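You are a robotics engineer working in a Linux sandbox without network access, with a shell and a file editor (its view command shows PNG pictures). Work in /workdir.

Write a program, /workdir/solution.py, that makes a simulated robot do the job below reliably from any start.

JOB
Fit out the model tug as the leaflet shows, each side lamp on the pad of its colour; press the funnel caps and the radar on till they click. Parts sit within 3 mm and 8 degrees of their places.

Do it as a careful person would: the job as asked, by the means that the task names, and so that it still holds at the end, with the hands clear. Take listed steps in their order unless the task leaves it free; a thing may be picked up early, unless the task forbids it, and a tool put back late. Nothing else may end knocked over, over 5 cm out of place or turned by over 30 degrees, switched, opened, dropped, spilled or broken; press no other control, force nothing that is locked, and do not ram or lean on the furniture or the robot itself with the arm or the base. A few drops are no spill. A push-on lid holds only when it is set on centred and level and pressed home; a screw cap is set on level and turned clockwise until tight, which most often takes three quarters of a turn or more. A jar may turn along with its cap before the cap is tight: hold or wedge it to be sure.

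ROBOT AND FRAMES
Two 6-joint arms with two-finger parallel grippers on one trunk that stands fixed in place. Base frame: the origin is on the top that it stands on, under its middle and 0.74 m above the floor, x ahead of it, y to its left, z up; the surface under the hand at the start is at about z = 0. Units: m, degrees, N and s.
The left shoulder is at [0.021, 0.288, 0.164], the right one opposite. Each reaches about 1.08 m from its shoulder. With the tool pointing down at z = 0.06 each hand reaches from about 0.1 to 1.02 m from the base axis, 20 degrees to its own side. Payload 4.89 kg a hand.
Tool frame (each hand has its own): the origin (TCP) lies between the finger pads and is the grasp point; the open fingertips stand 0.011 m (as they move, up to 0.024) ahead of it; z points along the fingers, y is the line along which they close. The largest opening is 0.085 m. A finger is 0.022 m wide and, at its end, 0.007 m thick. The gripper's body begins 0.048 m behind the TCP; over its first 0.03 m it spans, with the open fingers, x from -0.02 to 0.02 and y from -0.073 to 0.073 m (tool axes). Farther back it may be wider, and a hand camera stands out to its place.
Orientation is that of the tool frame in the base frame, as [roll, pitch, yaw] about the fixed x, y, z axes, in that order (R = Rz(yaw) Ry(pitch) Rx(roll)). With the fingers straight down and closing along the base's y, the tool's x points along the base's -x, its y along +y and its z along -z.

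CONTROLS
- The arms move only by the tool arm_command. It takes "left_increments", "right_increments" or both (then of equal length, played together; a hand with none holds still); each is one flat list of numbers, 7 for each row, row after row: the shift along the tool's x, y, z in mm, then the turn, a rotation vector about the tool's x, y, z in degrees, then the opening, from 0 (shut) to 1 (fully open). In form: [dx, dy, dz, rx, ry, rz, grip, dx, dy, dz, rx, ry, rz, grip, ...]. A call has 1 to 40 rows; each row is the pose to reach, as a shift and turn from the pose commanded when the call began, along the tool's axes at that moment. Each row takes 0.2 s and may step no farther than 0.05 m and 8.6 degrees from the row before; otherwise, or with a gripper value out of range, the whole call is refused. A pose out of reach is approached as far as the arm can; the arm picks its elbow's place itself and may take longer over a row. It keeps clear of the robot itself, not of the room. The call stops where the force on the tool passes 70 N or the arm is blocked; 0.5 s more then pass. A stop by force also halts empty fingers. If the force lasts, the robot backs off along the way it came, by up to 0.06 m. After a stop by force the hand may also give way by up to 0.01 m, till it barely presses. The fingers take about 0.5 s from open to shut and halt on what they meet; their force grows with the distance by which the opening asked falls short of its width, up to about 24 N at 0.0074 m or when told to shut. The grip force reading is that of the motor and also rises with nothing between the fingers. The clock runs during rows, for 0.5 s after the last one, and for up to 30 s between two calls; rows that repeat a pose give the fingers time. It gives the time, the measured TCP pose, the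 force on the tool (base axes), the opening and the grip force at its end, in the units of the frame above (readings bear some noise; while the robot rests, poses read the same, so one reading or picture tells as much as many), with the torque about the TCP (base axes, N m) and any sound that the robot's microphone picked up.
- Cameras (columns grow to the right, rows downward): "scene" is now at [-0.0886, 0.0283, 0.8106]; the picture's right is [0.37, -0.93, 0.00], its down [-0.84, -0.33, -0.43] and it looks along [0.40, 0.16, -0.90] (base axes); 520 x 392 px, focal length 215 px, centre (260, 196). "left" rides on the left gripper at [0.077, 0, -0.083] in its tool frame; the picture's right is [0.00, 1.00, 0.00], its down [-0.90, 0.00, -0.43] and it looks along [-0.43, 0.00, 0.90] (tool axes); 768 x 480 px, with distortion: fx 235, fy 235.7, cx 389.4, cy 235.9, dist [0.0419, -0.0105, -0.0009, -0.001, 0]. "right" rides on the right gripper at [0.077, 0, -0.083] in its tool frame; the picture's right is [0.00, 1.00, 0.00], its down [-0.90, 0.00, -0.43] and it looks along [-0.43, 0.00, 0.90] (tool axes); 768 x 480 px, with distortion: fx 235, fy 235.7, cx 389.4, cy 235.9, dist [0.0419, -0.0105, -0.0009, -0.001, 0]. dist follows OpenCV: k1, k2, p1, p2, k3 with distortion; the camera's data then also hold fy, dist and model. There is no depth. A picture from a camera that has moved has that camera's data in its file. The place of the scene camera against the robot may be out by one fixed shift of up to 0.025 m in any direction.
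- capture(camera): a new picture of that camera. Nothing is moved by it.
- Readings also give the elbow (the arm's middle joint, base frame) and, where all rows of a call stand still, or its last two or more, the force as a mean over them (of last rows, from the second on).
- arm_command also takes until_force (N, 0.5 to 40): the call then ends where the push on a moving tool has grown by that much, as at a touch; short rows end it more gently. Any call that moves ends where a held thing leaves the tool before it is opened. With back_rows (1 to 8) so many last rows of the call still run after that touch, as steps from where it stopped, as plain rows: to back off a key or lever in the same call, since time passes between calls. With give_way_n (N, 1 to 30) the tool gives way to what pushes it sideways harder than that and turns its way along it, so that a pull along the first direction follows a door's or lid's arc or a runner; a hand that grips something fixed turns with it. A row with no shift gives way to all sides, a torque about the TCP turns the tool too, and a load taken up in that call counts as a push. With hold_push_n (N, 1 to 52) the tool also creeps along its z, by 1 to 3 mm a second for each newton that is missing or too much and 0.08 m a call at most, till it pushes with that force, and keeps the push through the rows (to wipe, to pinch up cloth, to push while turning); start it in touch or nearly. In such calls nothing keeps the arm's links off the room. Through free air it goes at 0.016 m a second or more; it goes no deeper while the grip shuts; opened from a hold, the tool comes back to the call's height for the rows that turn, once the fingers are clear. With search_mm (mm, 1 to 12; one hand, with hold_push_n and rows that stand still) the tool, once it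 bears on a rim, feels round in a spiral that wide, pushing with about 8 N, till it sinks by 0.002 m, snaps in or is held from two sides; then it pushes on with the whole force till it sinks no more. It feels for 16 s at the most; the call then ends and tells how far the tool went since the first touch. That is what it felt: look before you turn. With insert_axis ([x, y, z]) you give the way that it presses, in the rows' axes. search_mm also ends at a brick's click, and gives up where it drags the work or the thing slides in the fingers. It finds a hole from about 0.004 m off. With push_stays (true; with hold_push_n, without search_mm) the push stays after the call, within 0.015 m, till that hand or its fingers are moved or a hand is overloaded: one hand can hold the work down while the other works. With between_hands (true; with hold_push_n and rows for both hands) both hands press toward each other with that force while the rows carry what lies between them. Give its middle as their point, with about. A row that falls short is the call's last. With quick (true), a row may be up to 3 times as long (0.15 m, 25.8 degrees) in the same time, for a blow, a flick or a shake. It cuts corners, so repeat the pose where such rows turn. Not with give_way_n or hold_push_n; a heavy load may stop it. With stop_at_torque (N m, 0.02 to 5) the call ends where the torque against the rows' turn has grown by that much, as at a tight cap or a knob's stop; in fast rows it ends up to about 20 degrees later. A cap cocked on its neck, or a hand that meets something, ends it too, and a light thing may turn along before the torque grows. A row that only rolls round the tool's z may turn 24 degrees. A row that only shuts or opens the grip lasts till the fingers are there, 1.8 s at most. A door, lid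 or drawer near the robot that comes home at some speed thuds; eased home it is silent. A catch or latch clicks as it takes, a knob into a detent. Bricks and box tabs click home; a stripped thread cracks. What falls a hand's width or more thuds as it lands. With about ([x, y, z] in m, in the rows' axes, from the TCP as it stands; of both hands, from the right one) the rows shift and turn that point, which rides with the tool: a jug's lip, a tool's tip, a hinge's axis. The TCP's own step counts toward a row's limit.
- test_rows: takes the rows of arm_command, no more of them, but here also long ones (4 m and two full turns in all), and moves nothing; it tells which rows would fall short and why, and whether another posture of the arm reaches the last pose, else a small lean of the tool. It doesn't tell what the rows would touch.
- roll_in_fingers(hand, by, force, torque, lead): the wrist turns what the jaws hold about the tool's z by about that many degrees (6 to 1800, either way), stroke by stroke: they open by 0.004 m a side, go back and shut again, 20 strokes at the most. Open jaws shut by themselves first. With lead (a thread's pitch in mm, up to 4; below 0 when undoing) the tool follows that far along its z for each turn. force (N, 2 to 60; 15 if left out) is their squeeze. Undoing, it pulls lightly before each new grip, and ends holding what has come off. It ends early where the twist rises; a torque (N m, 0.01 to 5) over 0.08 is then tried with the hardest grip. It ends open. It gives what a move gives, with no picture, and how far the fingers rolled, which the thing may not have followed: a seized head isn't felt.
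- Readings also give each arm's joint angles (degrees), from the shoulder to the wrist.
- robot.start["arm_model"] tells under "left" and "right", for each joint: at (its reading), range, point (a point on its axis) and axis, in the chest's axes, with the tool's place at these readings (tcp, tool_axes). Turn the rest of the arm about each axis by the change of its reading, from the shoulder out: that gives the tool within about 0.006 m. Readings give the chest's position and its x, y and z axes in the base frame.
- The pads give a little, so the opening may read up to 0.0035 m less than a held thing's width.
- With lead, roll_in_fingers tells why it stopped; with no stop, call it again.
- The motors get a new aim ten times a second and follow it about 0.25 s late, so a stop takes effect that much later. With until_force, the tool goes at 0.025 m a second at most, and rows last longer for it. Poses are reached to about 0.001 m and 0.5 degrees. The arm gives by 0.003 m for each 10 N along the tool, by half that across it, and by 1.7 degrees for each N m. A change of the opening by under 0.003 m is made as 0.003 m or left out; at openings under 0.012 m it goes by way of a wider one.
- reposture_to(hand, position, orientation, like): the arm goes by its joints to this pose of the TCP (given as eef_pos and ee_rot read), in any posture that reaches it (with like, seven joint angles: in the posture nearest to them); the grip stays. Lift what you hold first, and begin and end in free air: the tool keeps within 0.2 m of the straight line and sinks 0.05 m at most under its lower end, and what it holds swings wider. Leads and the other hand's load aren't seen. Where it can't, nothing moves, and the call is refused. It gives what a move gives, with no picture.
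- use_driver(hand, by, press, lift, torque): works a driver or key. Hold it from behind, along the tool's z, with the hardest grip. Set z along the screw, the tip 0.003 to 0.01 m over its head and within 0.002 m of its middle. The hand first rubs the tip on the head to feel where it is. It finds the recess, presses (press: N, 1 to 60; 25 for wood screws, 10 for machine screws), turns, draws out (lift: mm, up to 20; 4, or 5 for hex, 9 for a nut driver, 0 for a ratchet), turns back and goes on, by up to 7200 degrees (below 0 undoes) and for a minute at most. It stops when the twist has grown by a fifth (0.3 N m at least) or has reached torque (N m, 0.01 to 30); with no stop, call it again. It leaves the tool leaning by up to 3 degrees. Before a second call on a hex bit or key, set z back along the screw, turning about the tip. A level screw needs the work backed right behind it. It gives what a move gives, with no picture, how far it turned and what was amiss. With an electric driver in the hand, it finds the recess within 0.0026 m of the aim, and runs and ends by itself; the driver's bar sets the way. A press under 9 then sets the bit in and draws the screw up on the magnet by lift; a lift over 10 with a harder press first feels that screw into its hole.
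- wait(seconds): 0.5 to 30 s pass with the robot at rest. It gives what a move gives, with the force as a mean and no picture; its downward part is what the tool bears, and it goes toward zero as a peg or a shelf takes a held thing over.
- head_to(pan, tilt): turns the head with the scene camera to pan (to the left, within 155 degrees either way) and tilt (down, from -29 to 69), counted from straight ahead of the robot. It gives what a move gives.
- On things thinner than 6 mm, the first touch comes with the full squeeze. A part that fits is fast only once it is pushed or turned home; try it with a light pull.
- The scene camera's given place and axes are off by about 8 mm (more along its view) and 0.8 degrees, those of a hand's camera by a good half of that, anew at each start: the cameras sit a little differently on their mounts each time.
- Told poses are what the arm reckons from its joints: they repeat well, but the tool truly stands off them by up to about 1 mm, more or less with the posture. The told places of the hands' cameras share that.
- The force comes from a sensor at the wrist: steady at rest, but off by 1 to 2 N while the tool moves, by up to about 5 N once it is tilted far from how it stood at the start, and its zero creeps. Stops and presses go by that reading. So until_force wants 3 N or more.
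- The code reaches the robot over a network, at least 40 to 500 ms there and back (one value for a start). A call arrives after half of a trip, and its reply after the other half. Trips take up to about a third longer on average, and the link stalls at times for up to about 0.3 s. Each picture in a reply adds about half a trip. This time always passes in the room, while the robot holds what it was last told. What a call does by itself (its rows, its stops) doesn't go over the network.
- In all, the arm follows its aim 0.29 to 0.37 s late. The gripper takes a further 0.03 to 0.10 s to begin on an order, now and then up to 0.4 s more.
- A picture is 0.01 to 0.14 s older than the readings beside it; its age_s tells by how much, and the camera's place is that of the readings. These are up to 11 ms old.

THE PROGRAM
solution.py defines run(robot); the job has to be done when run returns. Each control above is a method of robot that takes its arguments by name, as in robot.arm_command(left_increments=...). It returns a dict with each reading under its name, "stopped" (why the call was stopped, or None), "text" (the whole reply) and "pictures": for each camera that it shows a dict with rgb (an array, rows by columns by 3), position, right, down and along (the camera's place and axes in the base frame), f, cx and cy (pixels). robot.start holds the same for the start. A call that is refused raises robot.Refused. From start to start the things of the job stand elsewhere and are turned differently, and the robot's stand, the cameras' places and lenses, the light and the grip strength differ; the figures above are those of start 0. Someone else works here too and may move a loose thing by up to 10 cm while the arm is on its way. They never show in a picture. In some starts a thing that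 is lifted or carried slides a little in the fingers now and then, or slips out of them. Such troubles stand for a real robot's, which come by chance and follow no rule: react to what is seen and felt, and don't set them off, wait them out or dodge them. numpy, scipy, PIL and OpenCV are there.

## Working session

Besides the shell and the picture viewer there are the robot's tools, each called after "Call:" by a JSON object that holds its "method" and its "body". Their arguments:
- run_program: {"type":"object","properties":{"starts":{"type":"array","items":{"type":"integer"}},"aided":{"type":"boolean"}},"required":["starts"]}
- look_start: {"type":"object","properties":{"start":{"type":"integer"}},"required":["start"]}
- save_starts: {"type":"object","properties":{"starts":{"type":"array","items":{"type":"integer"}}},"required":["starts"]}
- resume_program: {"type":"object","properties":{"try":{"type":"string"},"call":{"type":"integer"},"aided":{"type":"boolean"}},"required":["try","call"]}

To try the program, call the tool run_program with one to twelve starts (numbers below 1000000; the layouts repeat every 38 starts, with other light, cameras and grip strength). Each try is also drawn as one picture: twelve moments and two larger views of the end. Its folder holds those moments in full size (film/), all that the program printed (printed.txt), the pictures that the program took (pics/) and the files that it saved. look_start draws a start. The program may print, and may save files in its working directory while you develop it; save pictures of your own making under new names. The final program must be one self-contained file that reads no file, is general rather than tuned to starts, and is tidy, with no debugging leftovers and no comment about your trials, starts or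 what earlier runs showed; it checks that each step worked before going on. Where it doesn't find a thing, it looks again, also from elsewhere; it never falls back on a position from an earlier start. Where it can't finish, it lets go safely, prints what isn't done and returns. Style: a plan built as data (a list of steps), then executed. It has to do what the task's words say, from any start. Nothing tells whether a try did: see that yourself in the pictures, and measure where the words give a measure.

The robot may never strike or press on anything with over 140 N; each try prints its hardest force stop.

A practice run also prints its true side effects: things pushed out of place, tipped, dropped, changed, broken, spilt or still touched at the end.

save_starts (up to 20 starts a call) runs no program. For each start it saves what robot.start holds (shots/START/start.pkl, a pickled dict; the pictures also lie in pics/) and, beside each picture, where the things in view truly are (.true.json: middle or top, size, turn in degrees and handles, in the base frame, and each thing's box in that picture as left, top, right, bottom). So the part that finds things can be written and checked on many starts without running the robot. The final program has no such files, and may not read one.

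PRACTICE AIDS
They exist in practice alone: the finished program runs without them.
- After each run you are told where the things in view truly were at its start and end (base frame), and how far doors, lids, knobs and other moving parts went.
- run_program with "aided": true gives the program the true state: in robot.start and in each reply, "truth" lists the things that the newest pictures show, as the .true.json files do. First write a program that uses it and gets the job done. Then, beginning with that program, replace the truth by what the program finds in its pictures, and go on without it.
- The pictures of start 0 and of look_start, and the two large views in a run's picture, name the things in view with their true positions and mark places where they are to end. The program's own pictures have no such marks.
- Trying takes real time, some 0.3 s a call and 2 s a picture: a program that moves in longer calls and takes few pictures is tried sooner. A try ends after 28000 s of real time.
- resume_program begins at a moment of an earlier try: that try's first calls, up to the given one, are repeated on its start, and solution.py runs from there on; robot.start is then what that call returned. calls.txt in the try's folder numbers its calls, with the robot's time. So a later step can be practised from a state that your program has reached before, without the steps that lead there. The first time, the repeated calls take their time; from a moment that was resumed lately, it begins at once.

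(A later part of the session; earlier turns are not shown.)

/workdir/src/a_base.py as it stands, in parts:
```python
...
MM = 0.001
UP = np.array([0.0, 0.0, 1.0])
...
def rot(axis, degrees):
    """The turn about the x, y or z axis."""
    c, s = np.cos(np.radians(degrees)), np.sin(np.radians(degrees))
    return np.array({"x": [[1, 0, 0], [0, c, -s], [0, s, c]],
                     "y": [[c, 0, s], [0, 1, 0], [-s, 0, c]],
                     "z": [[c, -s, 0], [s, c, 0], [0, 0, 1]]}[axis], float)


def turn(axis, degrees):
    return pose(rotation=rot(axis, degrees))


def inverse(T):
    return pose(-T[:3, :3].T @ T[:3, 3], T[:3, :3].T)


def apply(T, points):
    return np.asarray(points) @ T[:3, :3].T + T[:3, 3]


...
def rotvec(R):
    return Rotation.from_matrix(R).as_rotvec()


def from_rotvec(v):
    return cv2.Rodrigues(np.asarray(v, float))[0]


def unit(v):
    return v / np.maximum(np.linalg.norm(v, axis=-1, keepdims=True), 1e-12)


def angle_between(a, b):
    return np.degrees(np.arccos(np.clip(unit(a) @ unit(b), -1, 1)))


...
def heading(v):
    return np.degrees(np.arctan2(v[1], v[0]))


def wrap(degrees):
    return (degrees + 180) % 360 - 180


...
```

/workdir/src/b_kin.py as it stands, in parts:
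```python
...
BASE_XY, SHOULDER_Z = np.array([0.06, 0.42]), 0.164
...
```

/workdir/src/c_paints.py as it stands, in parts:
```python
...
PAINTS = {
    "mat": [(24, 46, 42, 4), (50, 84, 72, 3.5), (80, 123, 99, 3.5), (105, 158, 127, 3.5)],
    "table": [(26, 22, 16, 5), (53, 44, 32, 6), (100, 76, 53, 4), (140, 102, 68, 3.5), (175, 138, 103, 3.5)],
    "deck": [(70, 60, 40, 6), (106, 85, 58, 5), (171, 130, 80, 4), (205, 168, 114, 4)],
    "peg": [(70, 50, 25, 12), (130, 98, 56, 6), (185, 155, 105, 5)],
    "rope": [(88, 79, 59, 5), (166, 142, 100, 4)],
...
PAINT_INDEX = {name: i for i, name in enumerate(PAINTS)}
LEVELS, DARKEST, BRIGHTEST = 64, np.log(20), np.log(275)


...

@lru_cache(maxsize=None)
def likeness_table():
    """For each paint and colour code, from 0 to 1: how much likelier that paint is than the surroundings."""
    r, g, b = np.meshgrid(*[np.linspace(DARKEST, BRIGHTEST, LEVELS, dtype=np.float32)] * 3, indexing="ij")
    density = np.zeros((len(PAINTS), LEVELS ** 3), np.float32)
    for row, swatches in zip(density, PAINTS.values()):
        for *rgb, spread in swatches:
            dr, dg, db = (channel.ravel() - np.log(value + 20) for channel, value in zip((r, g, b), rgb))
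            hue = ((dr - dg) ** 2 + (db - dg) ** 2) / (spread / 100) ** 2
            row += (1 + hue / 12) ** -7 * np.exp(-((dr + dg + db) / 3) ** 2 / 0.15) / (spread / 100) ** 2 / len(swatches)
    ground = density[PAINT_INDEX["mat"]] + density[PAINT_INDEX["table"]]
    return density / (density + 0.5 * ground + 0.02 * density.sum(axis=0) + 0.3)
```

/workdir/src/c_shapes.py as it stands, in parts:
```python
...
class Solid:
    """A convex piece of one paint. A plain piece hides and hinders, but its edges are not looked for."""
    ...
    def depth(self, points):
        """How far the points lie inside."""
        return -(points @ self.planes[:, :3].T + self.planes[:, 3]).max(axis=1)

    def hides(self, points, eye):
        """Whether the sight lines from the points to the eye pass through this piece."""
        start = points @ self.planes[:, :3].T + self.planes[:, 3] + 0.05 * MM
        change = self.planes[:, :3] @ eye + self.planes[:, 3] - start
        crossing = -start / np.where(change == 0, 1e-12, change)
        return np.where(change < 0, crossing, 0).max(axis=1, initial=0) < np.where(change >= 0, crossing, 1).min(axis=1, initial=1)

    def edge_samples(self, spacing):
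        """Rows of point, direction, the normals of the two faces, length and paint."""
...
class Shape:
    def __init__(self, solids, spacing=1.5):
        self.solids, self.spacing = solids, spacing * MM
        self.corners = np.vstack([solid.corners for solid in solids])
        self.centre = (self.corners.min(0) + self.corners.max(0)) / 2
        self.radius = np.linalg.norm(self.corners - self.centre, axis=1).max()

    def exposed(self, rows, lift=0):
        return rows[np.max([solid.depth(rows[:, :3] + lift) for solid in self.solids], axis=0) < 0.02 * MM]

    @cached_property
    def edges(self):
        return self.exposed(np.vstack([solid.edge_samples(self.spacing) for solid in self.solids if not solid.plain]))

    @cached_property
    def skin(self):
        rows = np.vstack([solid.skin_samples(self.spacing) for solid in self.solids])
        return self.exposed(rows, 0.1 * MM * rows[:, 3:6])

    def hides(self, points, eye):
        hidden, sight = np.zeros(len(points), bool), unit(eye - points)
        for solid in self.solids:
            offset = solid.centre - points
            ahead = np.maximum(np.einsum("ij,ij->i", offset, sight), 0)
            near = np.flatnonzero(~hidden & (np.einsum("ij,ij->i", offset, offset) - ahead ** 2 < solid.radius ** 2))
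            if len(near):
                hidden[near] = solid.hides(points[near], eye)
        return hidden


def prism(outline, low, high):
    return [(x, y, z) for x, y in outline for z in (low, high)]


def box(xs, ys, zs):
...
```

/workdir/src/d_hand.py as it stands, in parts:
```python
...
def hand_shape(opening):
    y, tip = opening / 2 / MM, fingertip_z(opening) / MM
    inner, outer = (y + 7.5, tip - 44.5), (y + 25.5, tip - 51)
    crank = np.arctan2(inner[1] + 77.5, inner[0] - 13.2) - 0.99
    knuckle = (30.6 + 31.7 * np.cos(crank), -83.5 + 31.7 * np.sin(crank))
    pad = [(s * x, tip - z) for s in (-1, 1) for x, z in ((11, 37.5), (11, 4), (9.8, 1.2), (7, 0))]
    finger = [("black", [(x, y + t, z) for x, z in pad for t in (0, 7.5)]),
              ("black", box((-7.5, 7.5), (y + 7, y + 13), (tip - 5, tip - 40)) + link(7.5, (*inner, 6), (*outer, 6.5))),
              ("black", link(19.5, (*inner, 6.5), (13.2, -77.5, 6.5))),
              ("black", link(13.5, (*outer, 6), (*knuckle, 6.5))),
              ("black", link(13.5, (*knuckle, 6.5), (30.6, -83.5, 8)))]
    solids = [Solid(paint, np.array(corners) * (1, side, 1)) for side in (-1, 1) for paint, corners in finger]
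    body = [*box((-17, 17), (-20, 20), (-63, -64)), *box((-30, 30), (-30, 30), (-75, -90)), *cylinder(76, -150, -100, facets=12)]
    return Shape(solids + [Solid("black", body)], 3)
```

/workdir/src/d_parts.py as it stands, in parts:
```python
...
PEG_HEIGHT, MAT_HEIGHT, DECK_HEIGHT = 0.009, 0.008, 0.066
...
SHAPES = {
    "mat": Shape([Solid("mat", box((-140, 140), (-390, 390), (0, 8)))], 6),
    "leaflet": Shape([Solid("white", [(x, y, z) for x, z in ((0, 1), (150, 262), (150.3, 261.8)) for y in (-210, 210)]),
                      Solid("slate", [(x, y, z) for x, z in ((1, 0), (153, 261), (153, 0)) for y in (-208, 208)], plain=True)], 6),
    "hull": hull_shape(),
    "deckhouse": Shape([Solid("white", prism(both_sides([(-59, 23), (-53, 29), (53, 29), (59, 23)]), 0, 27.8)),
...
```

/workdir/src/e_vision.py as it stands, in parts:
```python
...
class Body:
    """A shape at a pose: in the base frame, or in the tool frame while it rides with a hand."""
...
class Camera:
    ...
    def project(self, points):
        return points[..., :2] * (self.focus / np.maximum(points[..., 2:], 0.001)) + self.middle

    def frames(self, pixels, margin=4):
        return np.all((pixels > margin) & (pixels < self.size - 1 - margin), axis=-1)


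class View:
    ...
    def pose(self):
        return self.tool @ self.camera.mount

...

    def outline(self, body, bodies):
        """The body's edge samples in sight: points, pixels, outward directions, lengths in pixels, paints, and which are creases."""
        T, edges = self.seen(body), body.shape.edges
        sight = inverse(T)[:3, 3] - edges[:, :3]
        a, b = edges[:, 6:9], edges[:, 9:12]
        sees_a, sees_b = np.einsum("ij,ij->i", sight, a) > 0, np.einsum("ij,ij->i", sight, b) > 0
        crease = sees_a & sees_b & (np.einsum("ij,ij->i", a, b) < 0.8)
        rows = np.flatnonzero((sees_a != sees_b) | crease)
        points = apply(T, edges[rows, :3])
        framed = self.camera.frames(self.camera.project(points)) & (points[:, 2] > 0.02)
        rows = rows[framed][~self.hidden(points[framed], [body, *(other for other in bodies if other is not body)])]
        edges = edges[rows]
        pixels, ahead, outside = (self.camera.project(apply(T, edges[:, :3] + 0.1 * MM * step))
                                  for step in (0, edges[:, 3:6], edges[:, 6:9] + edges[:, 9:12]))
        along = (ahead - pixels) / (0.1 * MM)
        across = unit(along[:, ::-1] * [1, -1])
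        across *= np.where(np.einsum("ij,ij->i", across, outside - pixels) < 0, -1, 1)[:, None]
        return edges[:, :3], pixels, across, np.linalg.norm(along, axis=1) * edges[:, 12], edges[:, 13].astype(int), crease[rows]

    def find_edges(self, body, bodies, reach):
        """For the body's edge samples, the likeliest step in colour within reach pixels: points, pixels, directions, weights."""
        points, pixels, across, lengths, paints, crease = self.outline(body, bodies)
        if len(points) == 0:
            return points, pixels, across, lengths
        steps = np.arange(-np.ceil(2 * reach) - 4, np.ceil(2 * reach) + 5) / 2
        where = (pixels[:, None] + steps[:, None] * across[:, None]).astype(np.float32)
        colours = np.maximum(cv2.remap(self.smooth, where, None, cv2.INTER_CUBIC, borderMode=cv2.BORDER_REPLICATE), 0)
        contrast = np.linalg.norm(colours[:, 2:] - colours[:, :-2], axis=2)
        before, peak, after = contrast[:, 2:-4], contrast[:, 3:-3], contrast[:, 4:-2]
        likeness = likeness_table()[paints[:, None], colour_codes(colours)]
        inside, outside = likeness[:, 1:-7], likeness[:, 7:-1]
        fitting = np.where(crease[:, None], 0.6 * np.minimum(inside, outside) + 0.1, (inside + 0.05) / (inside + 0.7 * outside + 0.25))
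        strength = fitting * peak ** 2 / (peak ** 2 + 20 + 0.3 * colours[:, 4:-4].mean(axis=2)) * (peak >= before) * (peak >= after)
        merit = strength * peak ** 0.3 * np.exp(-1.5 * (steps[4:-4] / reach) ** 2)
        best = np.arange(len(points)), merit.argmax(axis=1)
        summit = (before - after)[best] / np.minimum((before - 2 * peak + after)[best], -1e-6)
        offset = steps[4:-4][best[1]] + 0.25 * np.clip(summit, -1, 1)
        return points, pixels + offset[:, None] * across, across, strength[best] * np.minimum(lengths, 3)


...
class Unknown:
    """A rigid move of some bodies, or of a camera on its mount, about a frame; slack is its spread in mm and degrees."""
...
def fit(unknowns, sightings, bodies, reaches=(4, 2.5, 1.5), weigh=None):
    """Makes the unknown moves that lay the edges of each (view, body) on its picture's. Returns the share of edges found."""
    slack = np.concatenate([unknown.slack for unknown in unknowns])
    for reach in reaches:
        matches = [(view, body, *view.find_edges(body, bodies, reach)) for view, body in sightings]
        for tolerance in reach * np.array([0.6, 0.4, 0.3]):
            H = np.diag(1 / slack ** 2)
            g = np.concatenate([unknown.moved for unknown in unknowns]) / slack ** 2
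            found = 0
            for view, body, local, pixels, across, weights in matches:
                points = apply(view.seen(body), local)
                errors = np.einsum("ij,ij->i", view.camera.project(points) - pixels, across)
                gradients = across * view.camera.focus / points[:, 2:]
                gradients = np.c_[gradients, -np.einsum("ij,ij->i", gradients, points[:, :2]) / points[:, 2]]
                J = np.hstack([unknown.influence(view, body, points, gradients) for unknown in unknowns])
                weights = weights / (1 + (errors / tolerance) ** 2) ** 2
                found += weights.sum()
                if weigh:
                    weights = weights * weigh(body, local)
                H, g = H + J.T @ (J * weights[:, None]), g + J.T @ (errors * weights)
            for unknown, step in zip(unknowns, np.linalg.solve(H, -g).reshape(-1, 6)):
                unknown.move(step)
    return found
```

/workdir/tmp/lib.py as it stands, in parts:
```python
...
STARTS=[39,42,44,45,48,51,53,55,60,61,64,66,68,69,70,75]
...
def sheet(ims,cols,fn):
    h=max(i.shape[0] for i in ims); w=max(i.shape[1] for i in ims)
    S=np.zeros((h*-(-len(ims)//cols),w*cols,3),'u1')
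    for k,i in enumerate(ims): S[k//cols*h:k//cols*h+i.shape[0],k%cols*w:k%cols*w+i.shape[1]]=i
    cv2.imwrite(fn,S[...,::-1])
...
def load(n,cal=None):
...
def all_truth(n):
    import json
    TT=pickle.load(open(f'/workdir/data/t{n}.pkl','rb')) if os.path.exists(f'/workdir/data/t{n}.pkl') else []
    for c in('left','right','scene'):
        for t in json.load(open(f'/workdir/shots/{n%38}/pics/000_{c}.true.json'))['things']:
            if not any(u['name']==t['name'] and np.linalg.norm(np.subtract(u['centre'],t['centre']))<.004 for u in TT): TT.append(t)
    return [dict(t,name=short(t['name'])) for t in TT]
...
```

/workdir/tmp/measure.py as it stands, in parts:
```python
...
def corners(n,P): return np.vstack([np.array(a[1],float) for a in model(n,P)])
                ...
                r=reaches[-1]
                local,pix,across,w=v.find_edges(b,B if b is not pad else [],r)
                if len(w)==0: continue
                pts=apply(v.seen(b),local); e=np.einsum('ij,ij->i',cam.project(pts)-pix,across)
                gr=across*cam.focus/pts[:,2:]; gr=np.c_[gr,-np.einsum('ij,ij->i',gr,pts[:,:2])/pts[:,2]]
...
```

View /workdir/tmp/a.png

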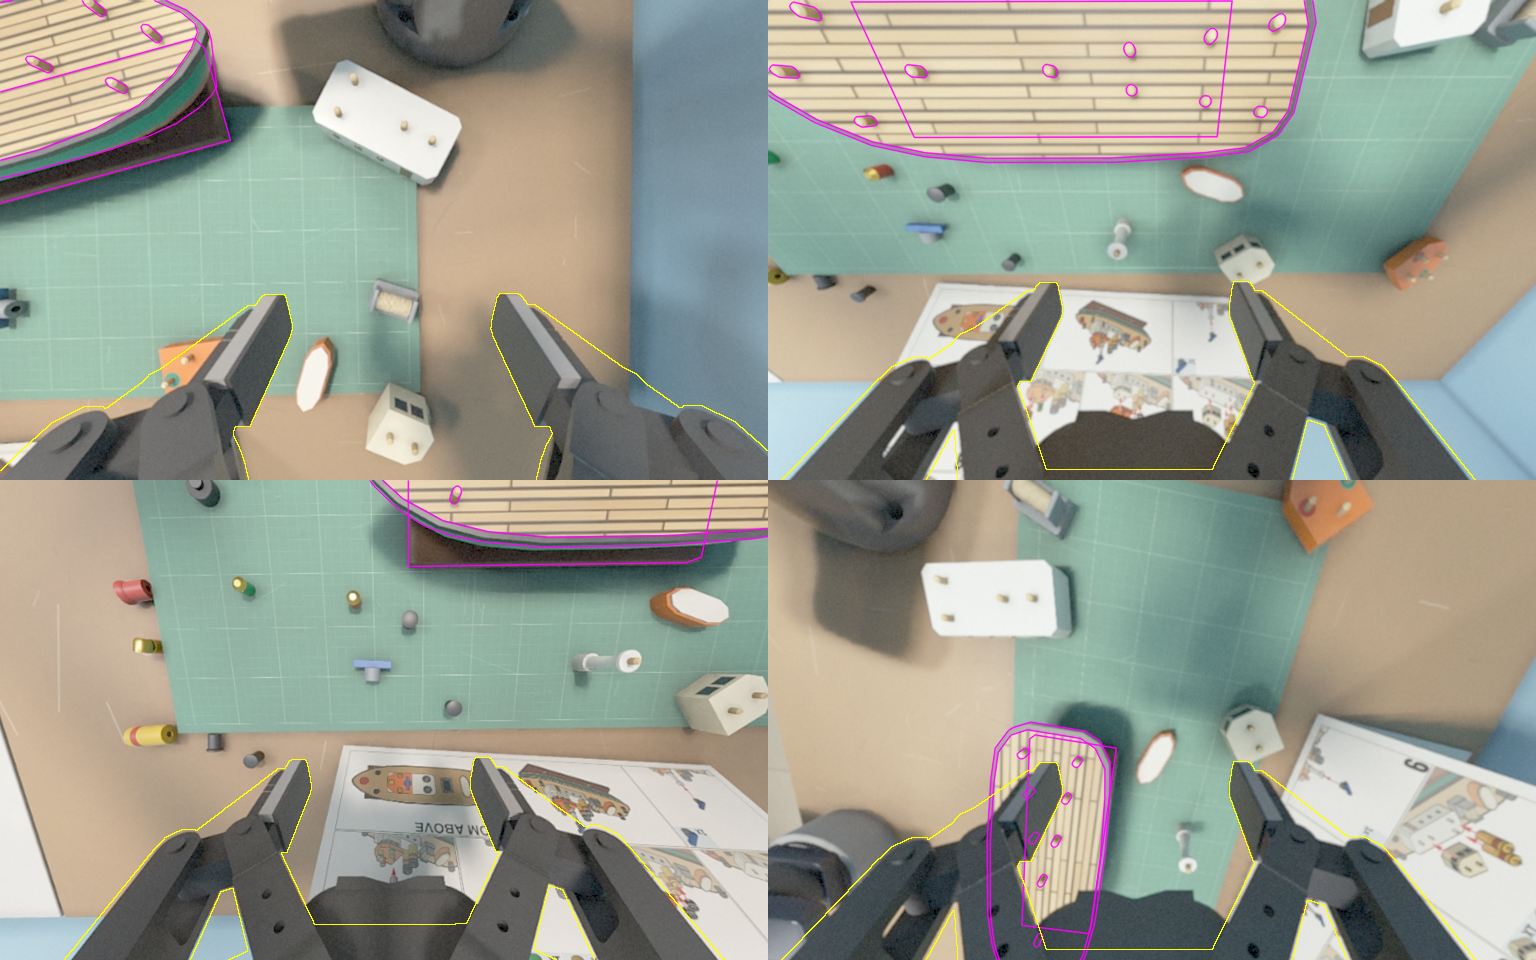

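```bash
cd /workdir; sed -i 's/\*box((-17, 17), (-20, 20), (-63, -64)), \*box((-30, 30), (-30, 30), (-75, -90))/*box((-15, 15), (-20, 20), (-48, -50)), *box((-22, 22), (-30, 30), (-70, -90))/' src/d_hand.py; cat > tmp/t.py <<'E'
exec(open('tmp/lib.py').read())
for n in STARTS:
    T={t['name']:t for t in all_truth(n)}
    if 'leaflet' in T: print(n,T['leaflet'],T.get('mat',{}).get('centre'),T.get('mat',{}).get('yaw'))
ims=[]
for s in (3,9):
    p=pickle.load(open(f'shots/{s}/start.pkl','rb'))['pictures']['scene']['rgb']; ims.append(cv2.resize((255*(p[:260,60:460]/255.)**.6).astype('u1'),None,fx=2,fy=2,interpolation=cv2.INTER_CUBIC))
sheet(ims,2,'tmp/a.png')
E
python tmp/t.py; ls runs/006_start33/film
```

```text
42 {'name': 'leaflet', 'centre': [0.603, 0.05, 0.133], 'size': [0.42, 0.193, 0.265], 'yaw': -94.0, 'tilt': 0, 'foot_top_z': [0.0, 0.265]} [0.335, 0.055, 0.004] -90.0
45 {'name': 'leaflet', 'centre': [0.606, -0.051, 0.133], 'size': [0.42, 0.193, 0.265], 'yaw': -91.0, 'tilt': 0, 'foot_top_z': [0.0, 0.265]} [0.338, -0.033, 0.004] -91.0
48 {'name': 'leaflet', 'centre': [0.605, 0.005, 0.133], 'size': [0.42, 0.193, 0.265], 'yaw': -90.0, 'tilt': 0, 'foot_top_z': [0.0, 0.265]} [0.335, 0.005, 0.004] -90.0
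55 {'name': 'leaflet', 'centre': [0.596, -0.03, 0.133], 'size': [0.42, 0.193, 0.265], 'yaw': -90.0, 'tilt': 0, 'foot_top_z': [0.0, 0.265]} [0.335, -0.045, 0.004] -90.0
66 {'name': 'leaflet', 'centre': [0.599, -0.068, 0.133], 'size': [0.42, 0.193, 0.265], 'yaw': -90.0, 'tilt': 0, 'foot_top_z': [0.0, 0.265]} [0.335, -0.045, 0.004] -90.0
75 {'name': 'leaflet', 'centre': [0.607, -0.064, 0.133], 'size': [0.42, 0.193, 0.265], 'yaw': -89.0, 'tilt': 0, 'foot_top_z': [0.0, 0.265]} [0.335, -0.045, 0.004] -90.0
00_0s.png
01_25s.png
02_44s.png
03_67s.png
04_92s.png
05_113s.png
06_148s.png
07_176s.png
08_229s.png
09_287s.png
10_339s.png
11_417s.png
```

View /workdir/runs/006_start33/film.png

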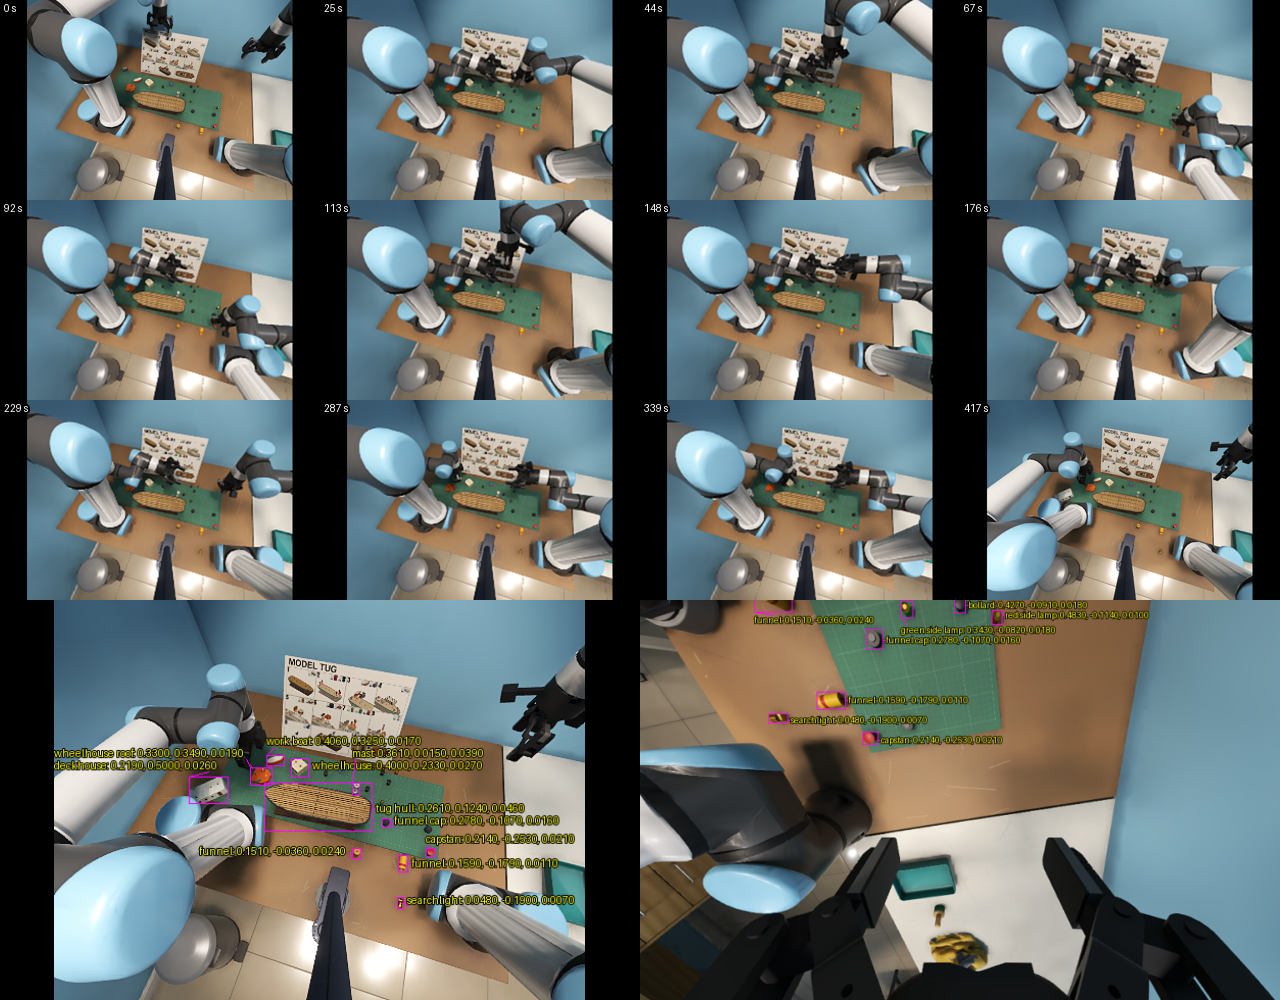

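```bash
cd /workdir; python - <<'E'
s=open('src/c_shapes.py').read()
s=s.replace('''    def hides(self, points, eye):
        hidden, sight''','''    @cached_property
    def rests(self):
        """The directions that point up in the poses in which the shape can lie, upright first."""
        hull, middle = ConvexHull(self.corners), self.skin[:, :3].mean(axis=0)
        normals, heights = hull.equations[:, :3], -hull.equations[:, :3] @ middle - hull.equations[:, 3]
        stable = [n for n, h in zip(normals, heights)
                  if all(np.all(normals @ (h * n + 1.2 * MM * side) <= heights + 1e-6) for side in unit(np.cross(n, np.r_[np.eye(3), -np.eye(3)])))
                  or abs(n[2]) < 0.3 and np.all(normals @ (h * n) <= heights + 1e-6)]
        return np.vstack([UP, np.unique(-np.array(stable).round(3), axis=0)])

    @cached_property
    def probes(self):
        """Some points of the skin, edge samples of a shell just outside it, and the main paints."""
        drawn = [solid for solid in self.solids if not solid.plain]
        main = [solid for solid in drawn if solid.paint != PAINT_INDEX["peg"]]
        skin = self.skin[np.max([solid.depth(self.skin[:, :3]) for solid in drawn], axis=0) > -0.01 * MM]
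        shell = Solid("mat", np.vstack([solid.corners for solid in main]) / MM).edge_samples(self.radius / 4)
        shell[:, :3] += unit(shell[:, 6:9] + shell[:, 9:12]) * (1.5 * MM + 0.03 * self.radius)
        order = np.random.default_rng(0).permutation
        shares = np.bincount(skin[:, 6].astype(int)) / len(skin)
        return np.float32(order(skin)[:240]), np.float32(order(shell)[:240]), sorted({s.paint for s in main if shares[s.paint] > 0.1})

    def hides(self, points, eye):
        hidden, sight''')
open('src/c_shapes.py','w').write(s)
s=open('src/c_paints.py').read()
s=s.replace("    return density / (density + 0.5 * ground + 0.02 * density.sum(axis=0) + 0.3)","    likeness = density / (density + 0.5 * ground + 0.02 * density.sum(axis=0) + 0.3)\n    return np.c_[likeness, np.full(len(PAINTS), 0.5, np.float32)]")
s=s.replace("LEVELS, DARKEST, BRIGHTEST = 64, np.log(20), np.log(275)","LEVELS, DARKEST, BRIGHTEST = 64, np.log(20), np.log(275)\nUNSEEN = LEVELS ** 3")
s+='''

@lru_cache(maxsize=None)
def shape_likeness(shape):
    return likeness_table()[shape.probes[2]].max(axis=0)
'''
open('src/c_paints.py','w').write(s)
s=open('src/e_vision.py').read()
s=s.replace('''    def outline(self''','''    def window(self, centre, radius, bodies):
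        """The colour codes round a place, blanked where something stands before it."""
        point = apply(inverse(self.pose), centre)
        half = 1.2 * radius * self.camera.focus * np.linalg.norm(point) / max(point[2], 0.03) ** 2
        low, high = (np.clip(self.camera.project(point) + side * half, 2, self.camera.size - 2).astype(int) for side in (-1, 1))
        codes = np.full(self.codes.shape, UNSEEN, np.int32)
        if np.all(high > low):
            u, v = np.meshgrid(*(np.linspace(a, b, 48) for a, b in zip(low, high)))
            rays = unit(np.c_[(np.c_[u.ravel(), v.ravel()] - self.camera.middle) / self.camera.focus, np.ones(u.size)])
            hidden = self.hidden(rays * max(np.linalg.norm(point) - 0.5 * radius, 0.15 * (radius > 0.1)), bodies).reshape(u.shape)
            hidden = cv2.resize(cv2.dilate(hidden.astype(np.uint8), None), tuple(high - low), interpolation=cv2.INTER_NEAREST)
            area = np.s_[low[1]:high[1], low[0]:high[0]]
            codes[area] = np.where(hidden, UNSEEN, self.codes[area])
        return codes

    def outline(self''')
s=s.replace("matches = [(view, body, *view.find_edges(body, bodies, reach)) for view, body in sightings]","matches = [(view, body, *view.find_edges(body, bodies, reach)) for view, body in sightings]")
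s=s.replace("return points, pixels, across, lengths\n","return points, pixels, across, lengths, 0\n").replace("strength[best] * np.minimum(lengths, 3)\n","strength[best] * np.minimum(lengths, 3), np.minimum(lengths, 3).sum()\n")
s=s.replace("for view, body, local, pixels, across, weights in matches:","for view, body, local, pixels, across, weights, _ in matches:").replace("    return found\n","    return found / (sum(match[-1] for match in matches) + 10)\n")
s=s.replace("points, pixels, directions, weights.","points, pixels, directions, weights, most weight.")
open('src/e_vision.py','w').write(s)
s=open('src/d_parts.py').read()
s=s.replace("((0, 1), (150, 262), (150.3, 261.8))","((0, 1), (135, 265), (135.3, 264.8))").replace("((1, 0), (153, 261), (153, 0))","((1, 0), (137, 263), (193, 0))")
open('src/d_parts.py','w').write(s)
E
sed -i 's/local,pix,across,w=v.find_edges/local,pix,across,w,_=v.find_edges/' tmp/measure.py
cat > src/f_search.py <<'E'


# ---------------------------------------------------------------- searching for a shape by its colours

RANDOM = np.random.default_rng(0)


def agreement(shape, rotations, positions, windows):
    """For each pose, up to 1: how far the pictures show the shape's paints inside its outline and not just outside."""
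    skin, shell, _ = shape.probes
    points = np.c_[np.r_[skin[:, :3], shell[:, :3]], np.ones(len(skin) + len(shell), np.float32)].T
    total = 0
    for view, codes in windows:
        back = inverse(view.pose)
        R, t = np.float32(back[:3, :3] @ rotations), np.float32(apply(back, positions))
        local = (np.concatenate([R, t[:, :, None]], axis=2).reshape(-1, 4) @ points).reshape(len(R), 3, -1)
        scale = view.camera.focus / np.maximum(local[:, 2], 0.001)
        u, v = (np.clip(local[:, k] * scale + (view.camera.middle[k] + 0.5), 0, view.camera.size[k] - 1).astype(np.int32) for k in (0, 1))
        seen = codes[v, u]
        eye = -np.einsum("hji,hj->hi", R, t)
        facing, one, other = (eye @ normals.T - np.einsum("ij,ij->i", rows[:, :3], normals)
                              for rows, normals in ((skin, skin[:, 3:6]), (shell, shell[:, 6:9]), (shell, shell[:, 9:12])))
        inner, outer = np.maximum(facing, 0), (one * other < 0) * shell[:, 12]
        inside = likeness_table()[skin[:, 6].astype(int), seen[:, :len(skin)]]
        outside = shape_likeness(shape)[seen[:, len(skin):]]
        total = total + (inner * (inside - 0.5)).sum(axis=1) / (inner.sum(axis=1) + 1e-9)
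        total = total - (outer * (outside - 0.5)).sum(axis=1) / (outer.sum(axis=1) + 1e-9)
    return total / len(windows)


def upright_turns(ups, yaws):
    """Rotations that bring each of these directions of a shape to the top and then turn it about the vertical."""
    axes = np.cross(ups, UP) + [1e-9, 0, 0]
    tilts = Rotation.from_rotvec(unit(axes) * np.arccos(np.clip(unit(ups)[:, 2:], -1, 1)))
    return (Rotation.from_euler("z", np.reshape(yaws, (-1, 1)), degrees=True) * tilts).as_matrix()


def search(shape, spot, spread, windows, floor, ups, tilting, yaws=(-180, 180), count=900):
    """Climbs from many resting poses round a spot to those that agree best with the pictures. Returns (score, pose), best first."""
    feet = np.r_[shape.corners[ConvexHull(shape.corners).vertices][::1 + len(shape.corners) // 100], shape.skin[::1 + len(shape.skin) // 60, :3]]

    def rated(rotations, centres):
        positions = np.c_[centres, np.zeros(len(centres))] - rotations @ shape.centre
        points = feet @ rotations.transpose(0, 2, 1) + positions[:, None]
        positions[:, 2] += (floor(points) - points[..., 2]).max(axis=1)
        return agreement(shape, rotations, positions, windows), rotations, centres, positions

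    picks = np.where(RANDOM.random(count) < 0.3, 0, RANDOM.integers(len(ups), size=count))
    best = rated(upright_turns(ups[picks], RANDOM.uniform(*yaws, count)), spot[:2] + RANDOM.normal(0, spread, (count, 2)))
    for keep, step in ((48, 1), (32, 0.8), (24, 0.6), (16, 0.45), (12, 0.3), (10, 0.2), (8, 0.15), (8, 0.1)):
        order = np.argsort(-best[0])[:keep]
        rotations, centres = (np.repeat(column[order], 10, axis=0) for column in best[1:3])
        size = step * RANDOM.random((len(centres), 1)) * (np.arange(len(centres)) % 10 > 0)[:, None]
        turns = RANDOM.normal(0, 0.5, (len(centres), 3)) * size * np.where(RANDOM.random(size.shape) < 0.5, [tilting, tilting, 1], UP)
        tried = rated(Rotation.from_rotvec(turns).as_matrix() @ rotations, centres + RANDOM.normal(0, 0.3 * shape.radius, centres.shape) * size)
        winners = tried[0].reshape(keep, 10).argmax(axis=1) + 10 * np.arange(keep)
        best = [column[winners] for column in tried]
    return [(best[0][k], pose(best[3][k], best[1][k])) for k in np.argsort(-best[0])]


class Votes:
    """The colours that several pictures show just above each cell of the table."""
    CELL = 0.003

    def __init__(self, views, floor, bodies, low=(-0.02, -0.62), high=(0.62, 0.62)):
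        x, y = np.meshgrid(*(np.arange(a, b, self.CELL) for a, b in zip(low, high)), indexing="ij")
        self.cells = np.stack([x, y, x], axis=-1)
        self.cells[..., 2] = floor(self.cells) + 0.011
        self.ballots, self.turnout = [], np.zeros(x.size, np.float32)
        for view in views:
            points = apply(inverse(view.pose), self.cells.reshape(-1, 3))
            pixels, ranges = view.camera.project(points), np.linalg.norm(points, axis=1)
            rows = np.flatnonzero(view.camera.frames(pixels) & (points[:, 2] > 0.05) & (ranges < 0.45))
            rows = rows[~view.hidden(points[rows], bodies)]
            u, v = np.rint(pixels[rows]).astype(int).T
            weights = np.float32((0.3 / np.maximum(ranges[rows], 0.2)) ** 3)
            self.ballots.append((rows, view.codes[v, u], weights))
            self.turnout[rows] += weights

    def spots(self, shape):
        """The places where the shape's paints gather in a patch of about its size, likeliest first."""
        tally = np.zeros_like(self.turnout)
        for rows, codes, weights in self.ballots:
            tally[rows] += weights * shape_likeness(shape)[codes]
        tally = (tally / (self.turnout + 0.1)).reshape(self.cells.shape[:2]) ** 2
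        size = 0.3 * np.ptp(shape.corners[:, :2], axis=0).min() / self.CELL
        peaks = ndimage.gaussian_filter(tally, size) - 0.8 * ndimage.gaussian_filter(tally, 3 * size)
        tops = (peaks == ndimage.maximum_filter(peaks, int(2 * size) + 5)) & (peaks > 0.04)
        return list(self.cells[tops][np.argsort(-peaks[tops])])
E
cat > src/g_world.py <<'E'


# ---------------------------------------------------------------- what is where

KIT = {"deckhouse": 1, "roof": 1, "wheelhouse": 1, "work boat": 1, "funnel": 2, "capstan": 1, "radar": 1, "winch": 1,
       "mast": 1, "funnel cap": 2, "red lamp": 1, "green lamp": 1, "searchlight": 1, "bollard": 4}
ROUND = {"funnel", "capstan", "mast", "funnel cap", "red lamp", "green lamp", "bollard"}
TWO_WAY = {"work boat", "winch", "radar"}


def tilt(T):
    return angle_between(T[:3, 2], UP)


def middle_frame(body):
    return pose(body.centre, rot("z", heading(body.pose[:3, 0])))


class World:
    def __init__(self):
        self.mat = self.leaflet = self.hull = None
        self.loose, self.fitted, self.views = [], [], []

    @property
    def bodies(self):
        return [body for body in (self.leaflet, self.hull, *self.fitted, *self.loose) if body]

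    def off_mat(self, points):
        """How far the points lie outside the mat's edge; below 0 inside."""
        offset = np.abs((points[..., :2] - self.mat.pose[:2, 3]) @ self.mat.pose[:2, :2]) - self.mat.shape.corners.max(axis=0)[:2]
        return np.maximum(offset[..., 0], offset[..., 1])

    def floor(self, points):
        return MAT_HEIGHT * (self.off_mat(points) < 0) if self.mat else 0 * points[..., 0]

    def best_views(self, centre, views, count, ignore=None):
        """Of the views that see this place, near ones from differing directions."""
        others, offers, chosen = [body for body in self.bodies if body is not ignore], [], []
        for view in views:
            point = apply(inverse(view.pose), centre + np.array([[0, 0, 0.006], [0, 0, 0.015]]))
            if point[0, 2] > 0.04 and view.camera.frames(view.camera.project(point), 8).all() and not view.hidden(point, others).any():
                offers.append((view, unit(view.pose[:3, 3] - centre), np.linalg.norm(point[0])))
        while offers and len(chosen) < count:
            offers.sort(key=lambda offer: offer[2] * (1 + sum(np.exp(-angle_between(offer[1], taken[1]) / 20) for taken in chosen)))
            chosen.append(offers.pop(0))
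        return [view for view, _, reach in chosen if reach < 2.2 * chosen[0][2]]

    def recognise(self, name, spot, views, spread=None):
        """The part of this kind that best explains the pictures of a spot, with a mark for how well; None if none does."""
        shape = SHAPES[name]
        views = self.best_views(spot, views, 4)
        if not views:
            return 0, None
        windows = [(view, view.window(spot, 1.4 * shape.radius + 0.006, self.bodies)) for view in views]
        tilting = 1.0 if abs(self.off_mat(spot)) < shape.radius + 0.006 else 0.0
        found = search(shape, spot, spread or 0.25 * shape.radius, windows, self.floor, shape.rests, tilting)
        if found[0][0] < 0.25:
            return 0, None
        first, options = found[0][1], []
        poses = [T for score, T in found if score > found[0][0] - 0.12] + self.lookalikes(name, first)
        for T in poses:
            if all(self.differs(name, T, other) for other, _, _ in options):
                body = Body(name, shape, T)
                slack = (2, 2, 1.5, 2 + 6 * tilting, 2 + 6 * tilting, 8)
                edges = fit([Unknown([body], middle_frame(body), slack)], [(view, body) for view in views], self.bodies, (3, 2, 1.5))
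                options.append((T, edges + agreement(shape, body.pose[None, :3, :3], body.pose[None, :3, 3], windows)[0], body))
        return max(options, key=lambda option: option[1])[1:]

    @staticmethod
    def lookalikes(name, T):
        """The poses that fill nearly the same space."""
        shape = SHAPES[name]
        turns = [] if name in ROUND | TWO_WAY else [turn("z", angle) for angle in ((180,) if name == "deckhouse" else (90, 180, 270))]
        if 60 < tilt(T) < 120 and name not in TWO_WAY:
            flip = pose(rotation=T[:3, :3].T @ rot("z", 180) @ T[:3, :3])
            turns += [flip] + [flip @ other for other in turns]
        return [T @ pose(shape.centre) @ other @ pose(-shape.centre) for other in turns]

    @staticmethod
    def differs(name, A, B):
        centre, spin = SHAPES[name].centre, angle_between(A[:3, 0], B[:3, 0])
        spin = 0 if name in ROUND else min(spin, 180 - spin) if name in TWO_WAY else spin
        return spin > 20 or angle_between(A[:3, 2], B[:3, 2]) > 15 or np.linalg.norm(apply(A, centre) - apply(B, centre)) > 0.005

    def taken(self, spot):
        """Whether a known body or the robot stands at this spot."""
        near = [body for body in self.bodies if np.linalg.norm(body.centre - spot) < body.shape.radius + 0.01]
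        return (np.hypot(spot[0] - BASE_XY[0], abs(spot[1]) - BASE_XY[1]) < 0.075 or np.hypot(*spot[:2]) < 0.06 or
                any(solid.depth(apply(inverse(body.pose), spot[None]))[0] > -0.004 for body in near for solid in body.shape.solids))

    def missing(self):
        names = [body.name for body in self.loose + self.fitted]
        return [name for name, count in KIT.items() for _ in range(count - names.count(name))]

    def find_parts(self, views):
        """Adds the missing parts that the views show; the best match goes first, so each spot gets the kind that suits it."""
        votes, offers = Votes(views, self.floor, [self.leaflet, self.hull]), []
        for name in dict.fromkeys(self.missing()):
            wanted, marks = self.missing().count(name), []
            for spot in [spot for spot in votes.spots(SHAPES[name]) if not self.taken(spot)][:wanted + 7]:
                if sum(mark > 1.15 for mark in marks) < wanted and not any(mark > 1.15 and np.linalg.norm((body.centre - spot)[:2]) < 0.6 * body.shape.radius for mark, body in offers):
                    mark, body = self.recognise(name, spot, views)
                    marks.append(mark)
                    if mark > 0.6:
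                        offers.append((mark, body))
        for mark, body in sorted(offers, key=lambda offer: -offer[0]):
            if body.name in self.missing() and not self.taken(body.centre):
                body.mark = mark
                self.loose.append(body)
        self.offers = offers

    def find_large(self, name, spot, spread, views, yaws, slack):
        """The mat, the leaflet or the hull, and the share of its edges that the views show."""
        shape = SHAPES[name]
        windows = [(view, view.window(np.array(spot), 1, [])) for view in views]
        found = search(shape, np.array(spot), spread, windows, self.floor, UP[None], 0, yaws, 1500)
        options = []
        for T in [found[0][1]] + [found[0][1] @ turn("z", 180)] * (name == "hull"):
            body = Body(name, shape, T)
            options.append((fit([Unknown([body], middle_frame(body), slack)], [(view, body) for view in views], self.bodies, (12, 8, 5, 3, 2)), body))
        return max(options, key=lambda option: option[0])
E
cat > tmp/det.py <<'E'
exec(open('tmp/lib.py').read())
cal=pickle.load(open('tmp/cal.pkl','rb')); os.makedirs('tmp/w',exist_ok=True)
for n in map(int,sys.argv[1:]):
    V,M,TT=load(n,cal); TT=all_truth(n); W=World(); views=[v for h in V for v in V[h] if v.tag=='cal']; over=[V[h][0] for h in V]; t0=time.time()
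    m,W.mat=W.find_large('mat',(.32,0,0),.05,over+views[::3],(-15,15),(10,10,.1,.01,.01,3)); s=f'{n} mat {m:.2f} {W.mat.centre*1000} {heading(W.mat.pose[:3,0]):.1f} {time.time()-t0:.1f}s'
    m,W.leaflet=W.find_large('leaflet',apply(W.mat.pose,(.27,0,0)),.03,over+views[::3],(-15,15),(10,10,.5,.1,2,3)); s+=f' leaf {m:.2f} {apply(inverse(W.mat.pose),W.leaflet.pose[:3,3])*1000} {np.degrees(rotvec(W.leaflet.pose[:3,:3]))}'
    m,W.hull=W.find_large('hull',(.25,0,0),.08,over+views[::2],(-180,180),(10,10,5,4,4,5)); t=TT[0]
    print(s,f'hull {m:.2f}',(W.hull.centre-t['centre'])*1000,round(wrap(heading(W.hull.pose[:3,0])-t['yaw']),1),round(tilt(W.hull.pose),1),t['tilt'],f'{time.time()-t0:.1f}s',flush=True)
    pickle.dump([b.pose for b in (W.mat,W.leaflet,W.hull)],open(f'tmp/w/{n}.pkl','wb'))
E
export OMP_NUM_THREADS=1; (python tmp/det.py 39 42 44 45 48 51 53 55 > tmp/o1 2>&1 & python tmp/det.py 60 61 64 66 68 69 70 75 > tmp/o2 2>&1; wait); cat tmp/o1 tmp/o2
```

```text
39 mat 0.18 [320.56  -3.55   3.8 ] 1.2 0.4s leaf 0.32 [183.77  -7.48   4.79] [-0.17  3.88  3.88] hull 0.28 [-0.16  0.75 -0.98] -0.0 0.3 0 1.2s
42 mat 0.27 [334.65  55.25   3.36] -0.0 0.2s leaf 0.34 [169.98   2.21   8.25] [ 0.28  4.9  -3.83] hull 0.25 [ 0.01  0.15 -0.79] -0.0 0.3 0 0.9s
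44 mat 0.25 [335.39  55.02   3.66] 0.1 0.2s leaf 0.25 [177.78  38.71   7.01] [ 0.21  4.67 -0.43] hull 0.29 [0.95 0.28 0.28] 0.5 2.9 3 1.0s
45 mat 0.20 [338.29 -33.56   3.44] -1.4 0.2s leaf 0.22 [173.51 -12.08   0.1 ] [ 0.   -1.35 -0.73] hull 0.13 [ 0.96 38.41 -0.27] 179.8 0.3 0 0.9s
48 mat 0.25 [334.93   5.16   3.48] 0.0 0.2s leaf 0.23 [171.76  51.48   8.88] [-0.06  4.84  0.07] hull 0.13 [17.4  33.62  1.08] 179.8 3.9 4 1.0s
51 mat 0.21 [334.81 104.63   3.71] -0.0 0.2s leaf 0.41 [177.01   9.46   4.99] [-0.05  2.91  0.42] hull 0.26 [ 0.16 -0.4  -0.35] -0.1 0.4 0 1.1s
53 mat 0.21 [335.   105.17   3.57] 0.0 0.2s leaf 0.23 [164.82  25.92   8.05] [-0.05  4.88  3.86] hull 0.25 [ 0.75 -0.05 -0.51] 0.4 7.7 6 1.1s
55 mat 0.14 [334.57 -35.38   3.79] 0.1 0.2s leaf 0.38 [164.96   4.59   4.61] [-0.12  3.44 -0.17] hull 0.26 [ 0.64  0.42 -1.18] -0.1 1.0 0 1.0s
60 mat 0.20 [284.41   4.99   3.44] 0.1 0.5s leaf 0.21 [172.96  82.14   5.3 ] [0.16 4.45 0.19] hull 0.26 [-0.35 -0.11 -0.81] -0.0 0.4 0 1.6s
61 mat 0.19 [334.73  55.02   3.32] 0.1 0.2s leaf 0.43 [173.56   0.42   4.23] [0.06 2.57 0.13] hull 0.28 [-0.14  0.06  0.13] -0.0 6.7 7 0.9s
64 mat 0.21 [342.15  48.21   3.3 ] -0.8 0.2s leaf 0.17 [170.44  61.99   6.41] [ 0.11  3.98 -1.13] hull 0.26 [ 0.05 -0.39 -0.61] 0.2 0.2 0 1.0s
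66 mat 0.22 [334.89 -45.19   3.4 ] 0.1 0.3s leaf 0.36 [167.71 -24.02   3.79] [-0.2   2.24  0.14] hull 0.20 [-0.06  0.2  -0.98] -0.2 0.3 0 1.0s
68 mat 0.29 [285.02  55.01   3.39] 0.0 0.2s leaf 0.45 [172.92   1.35   4.63] [ 0.02  2.92 -1.11] hull 0.29 [-0.51  0.28 -0.21] -0.1 0.8 1 1.1s
69 mat 0.26 [334.74  55.58   3.52] 0.0 0.3s leaf 0.36 [178.44   8.76   6.82] [-0.    4.52  1.12] hull 0.28 [0.15 0.39 0.18] -0.6 1.6 2 1.1s
70 mat 0.19 [335.19  54.56   3.62] 0.1 0.3s leaf 0.06 [129.06  -8.23  11.04] [ 0.02  1.44 -4.2 ] hull 0.23 [ 0.69 -0.14 -0.35] 0.2 0.8 0 1.1s
75 mat 0.17 [334.31 -25.58   3.59] 0.1 0.3s leaf 0.39 [175.18 -41.22   5.18] [-0.13  3.73  1.27] hull 0.26 [ 0.15 -0.1  -1.19] 0.0 0.7 0 1.0s
```

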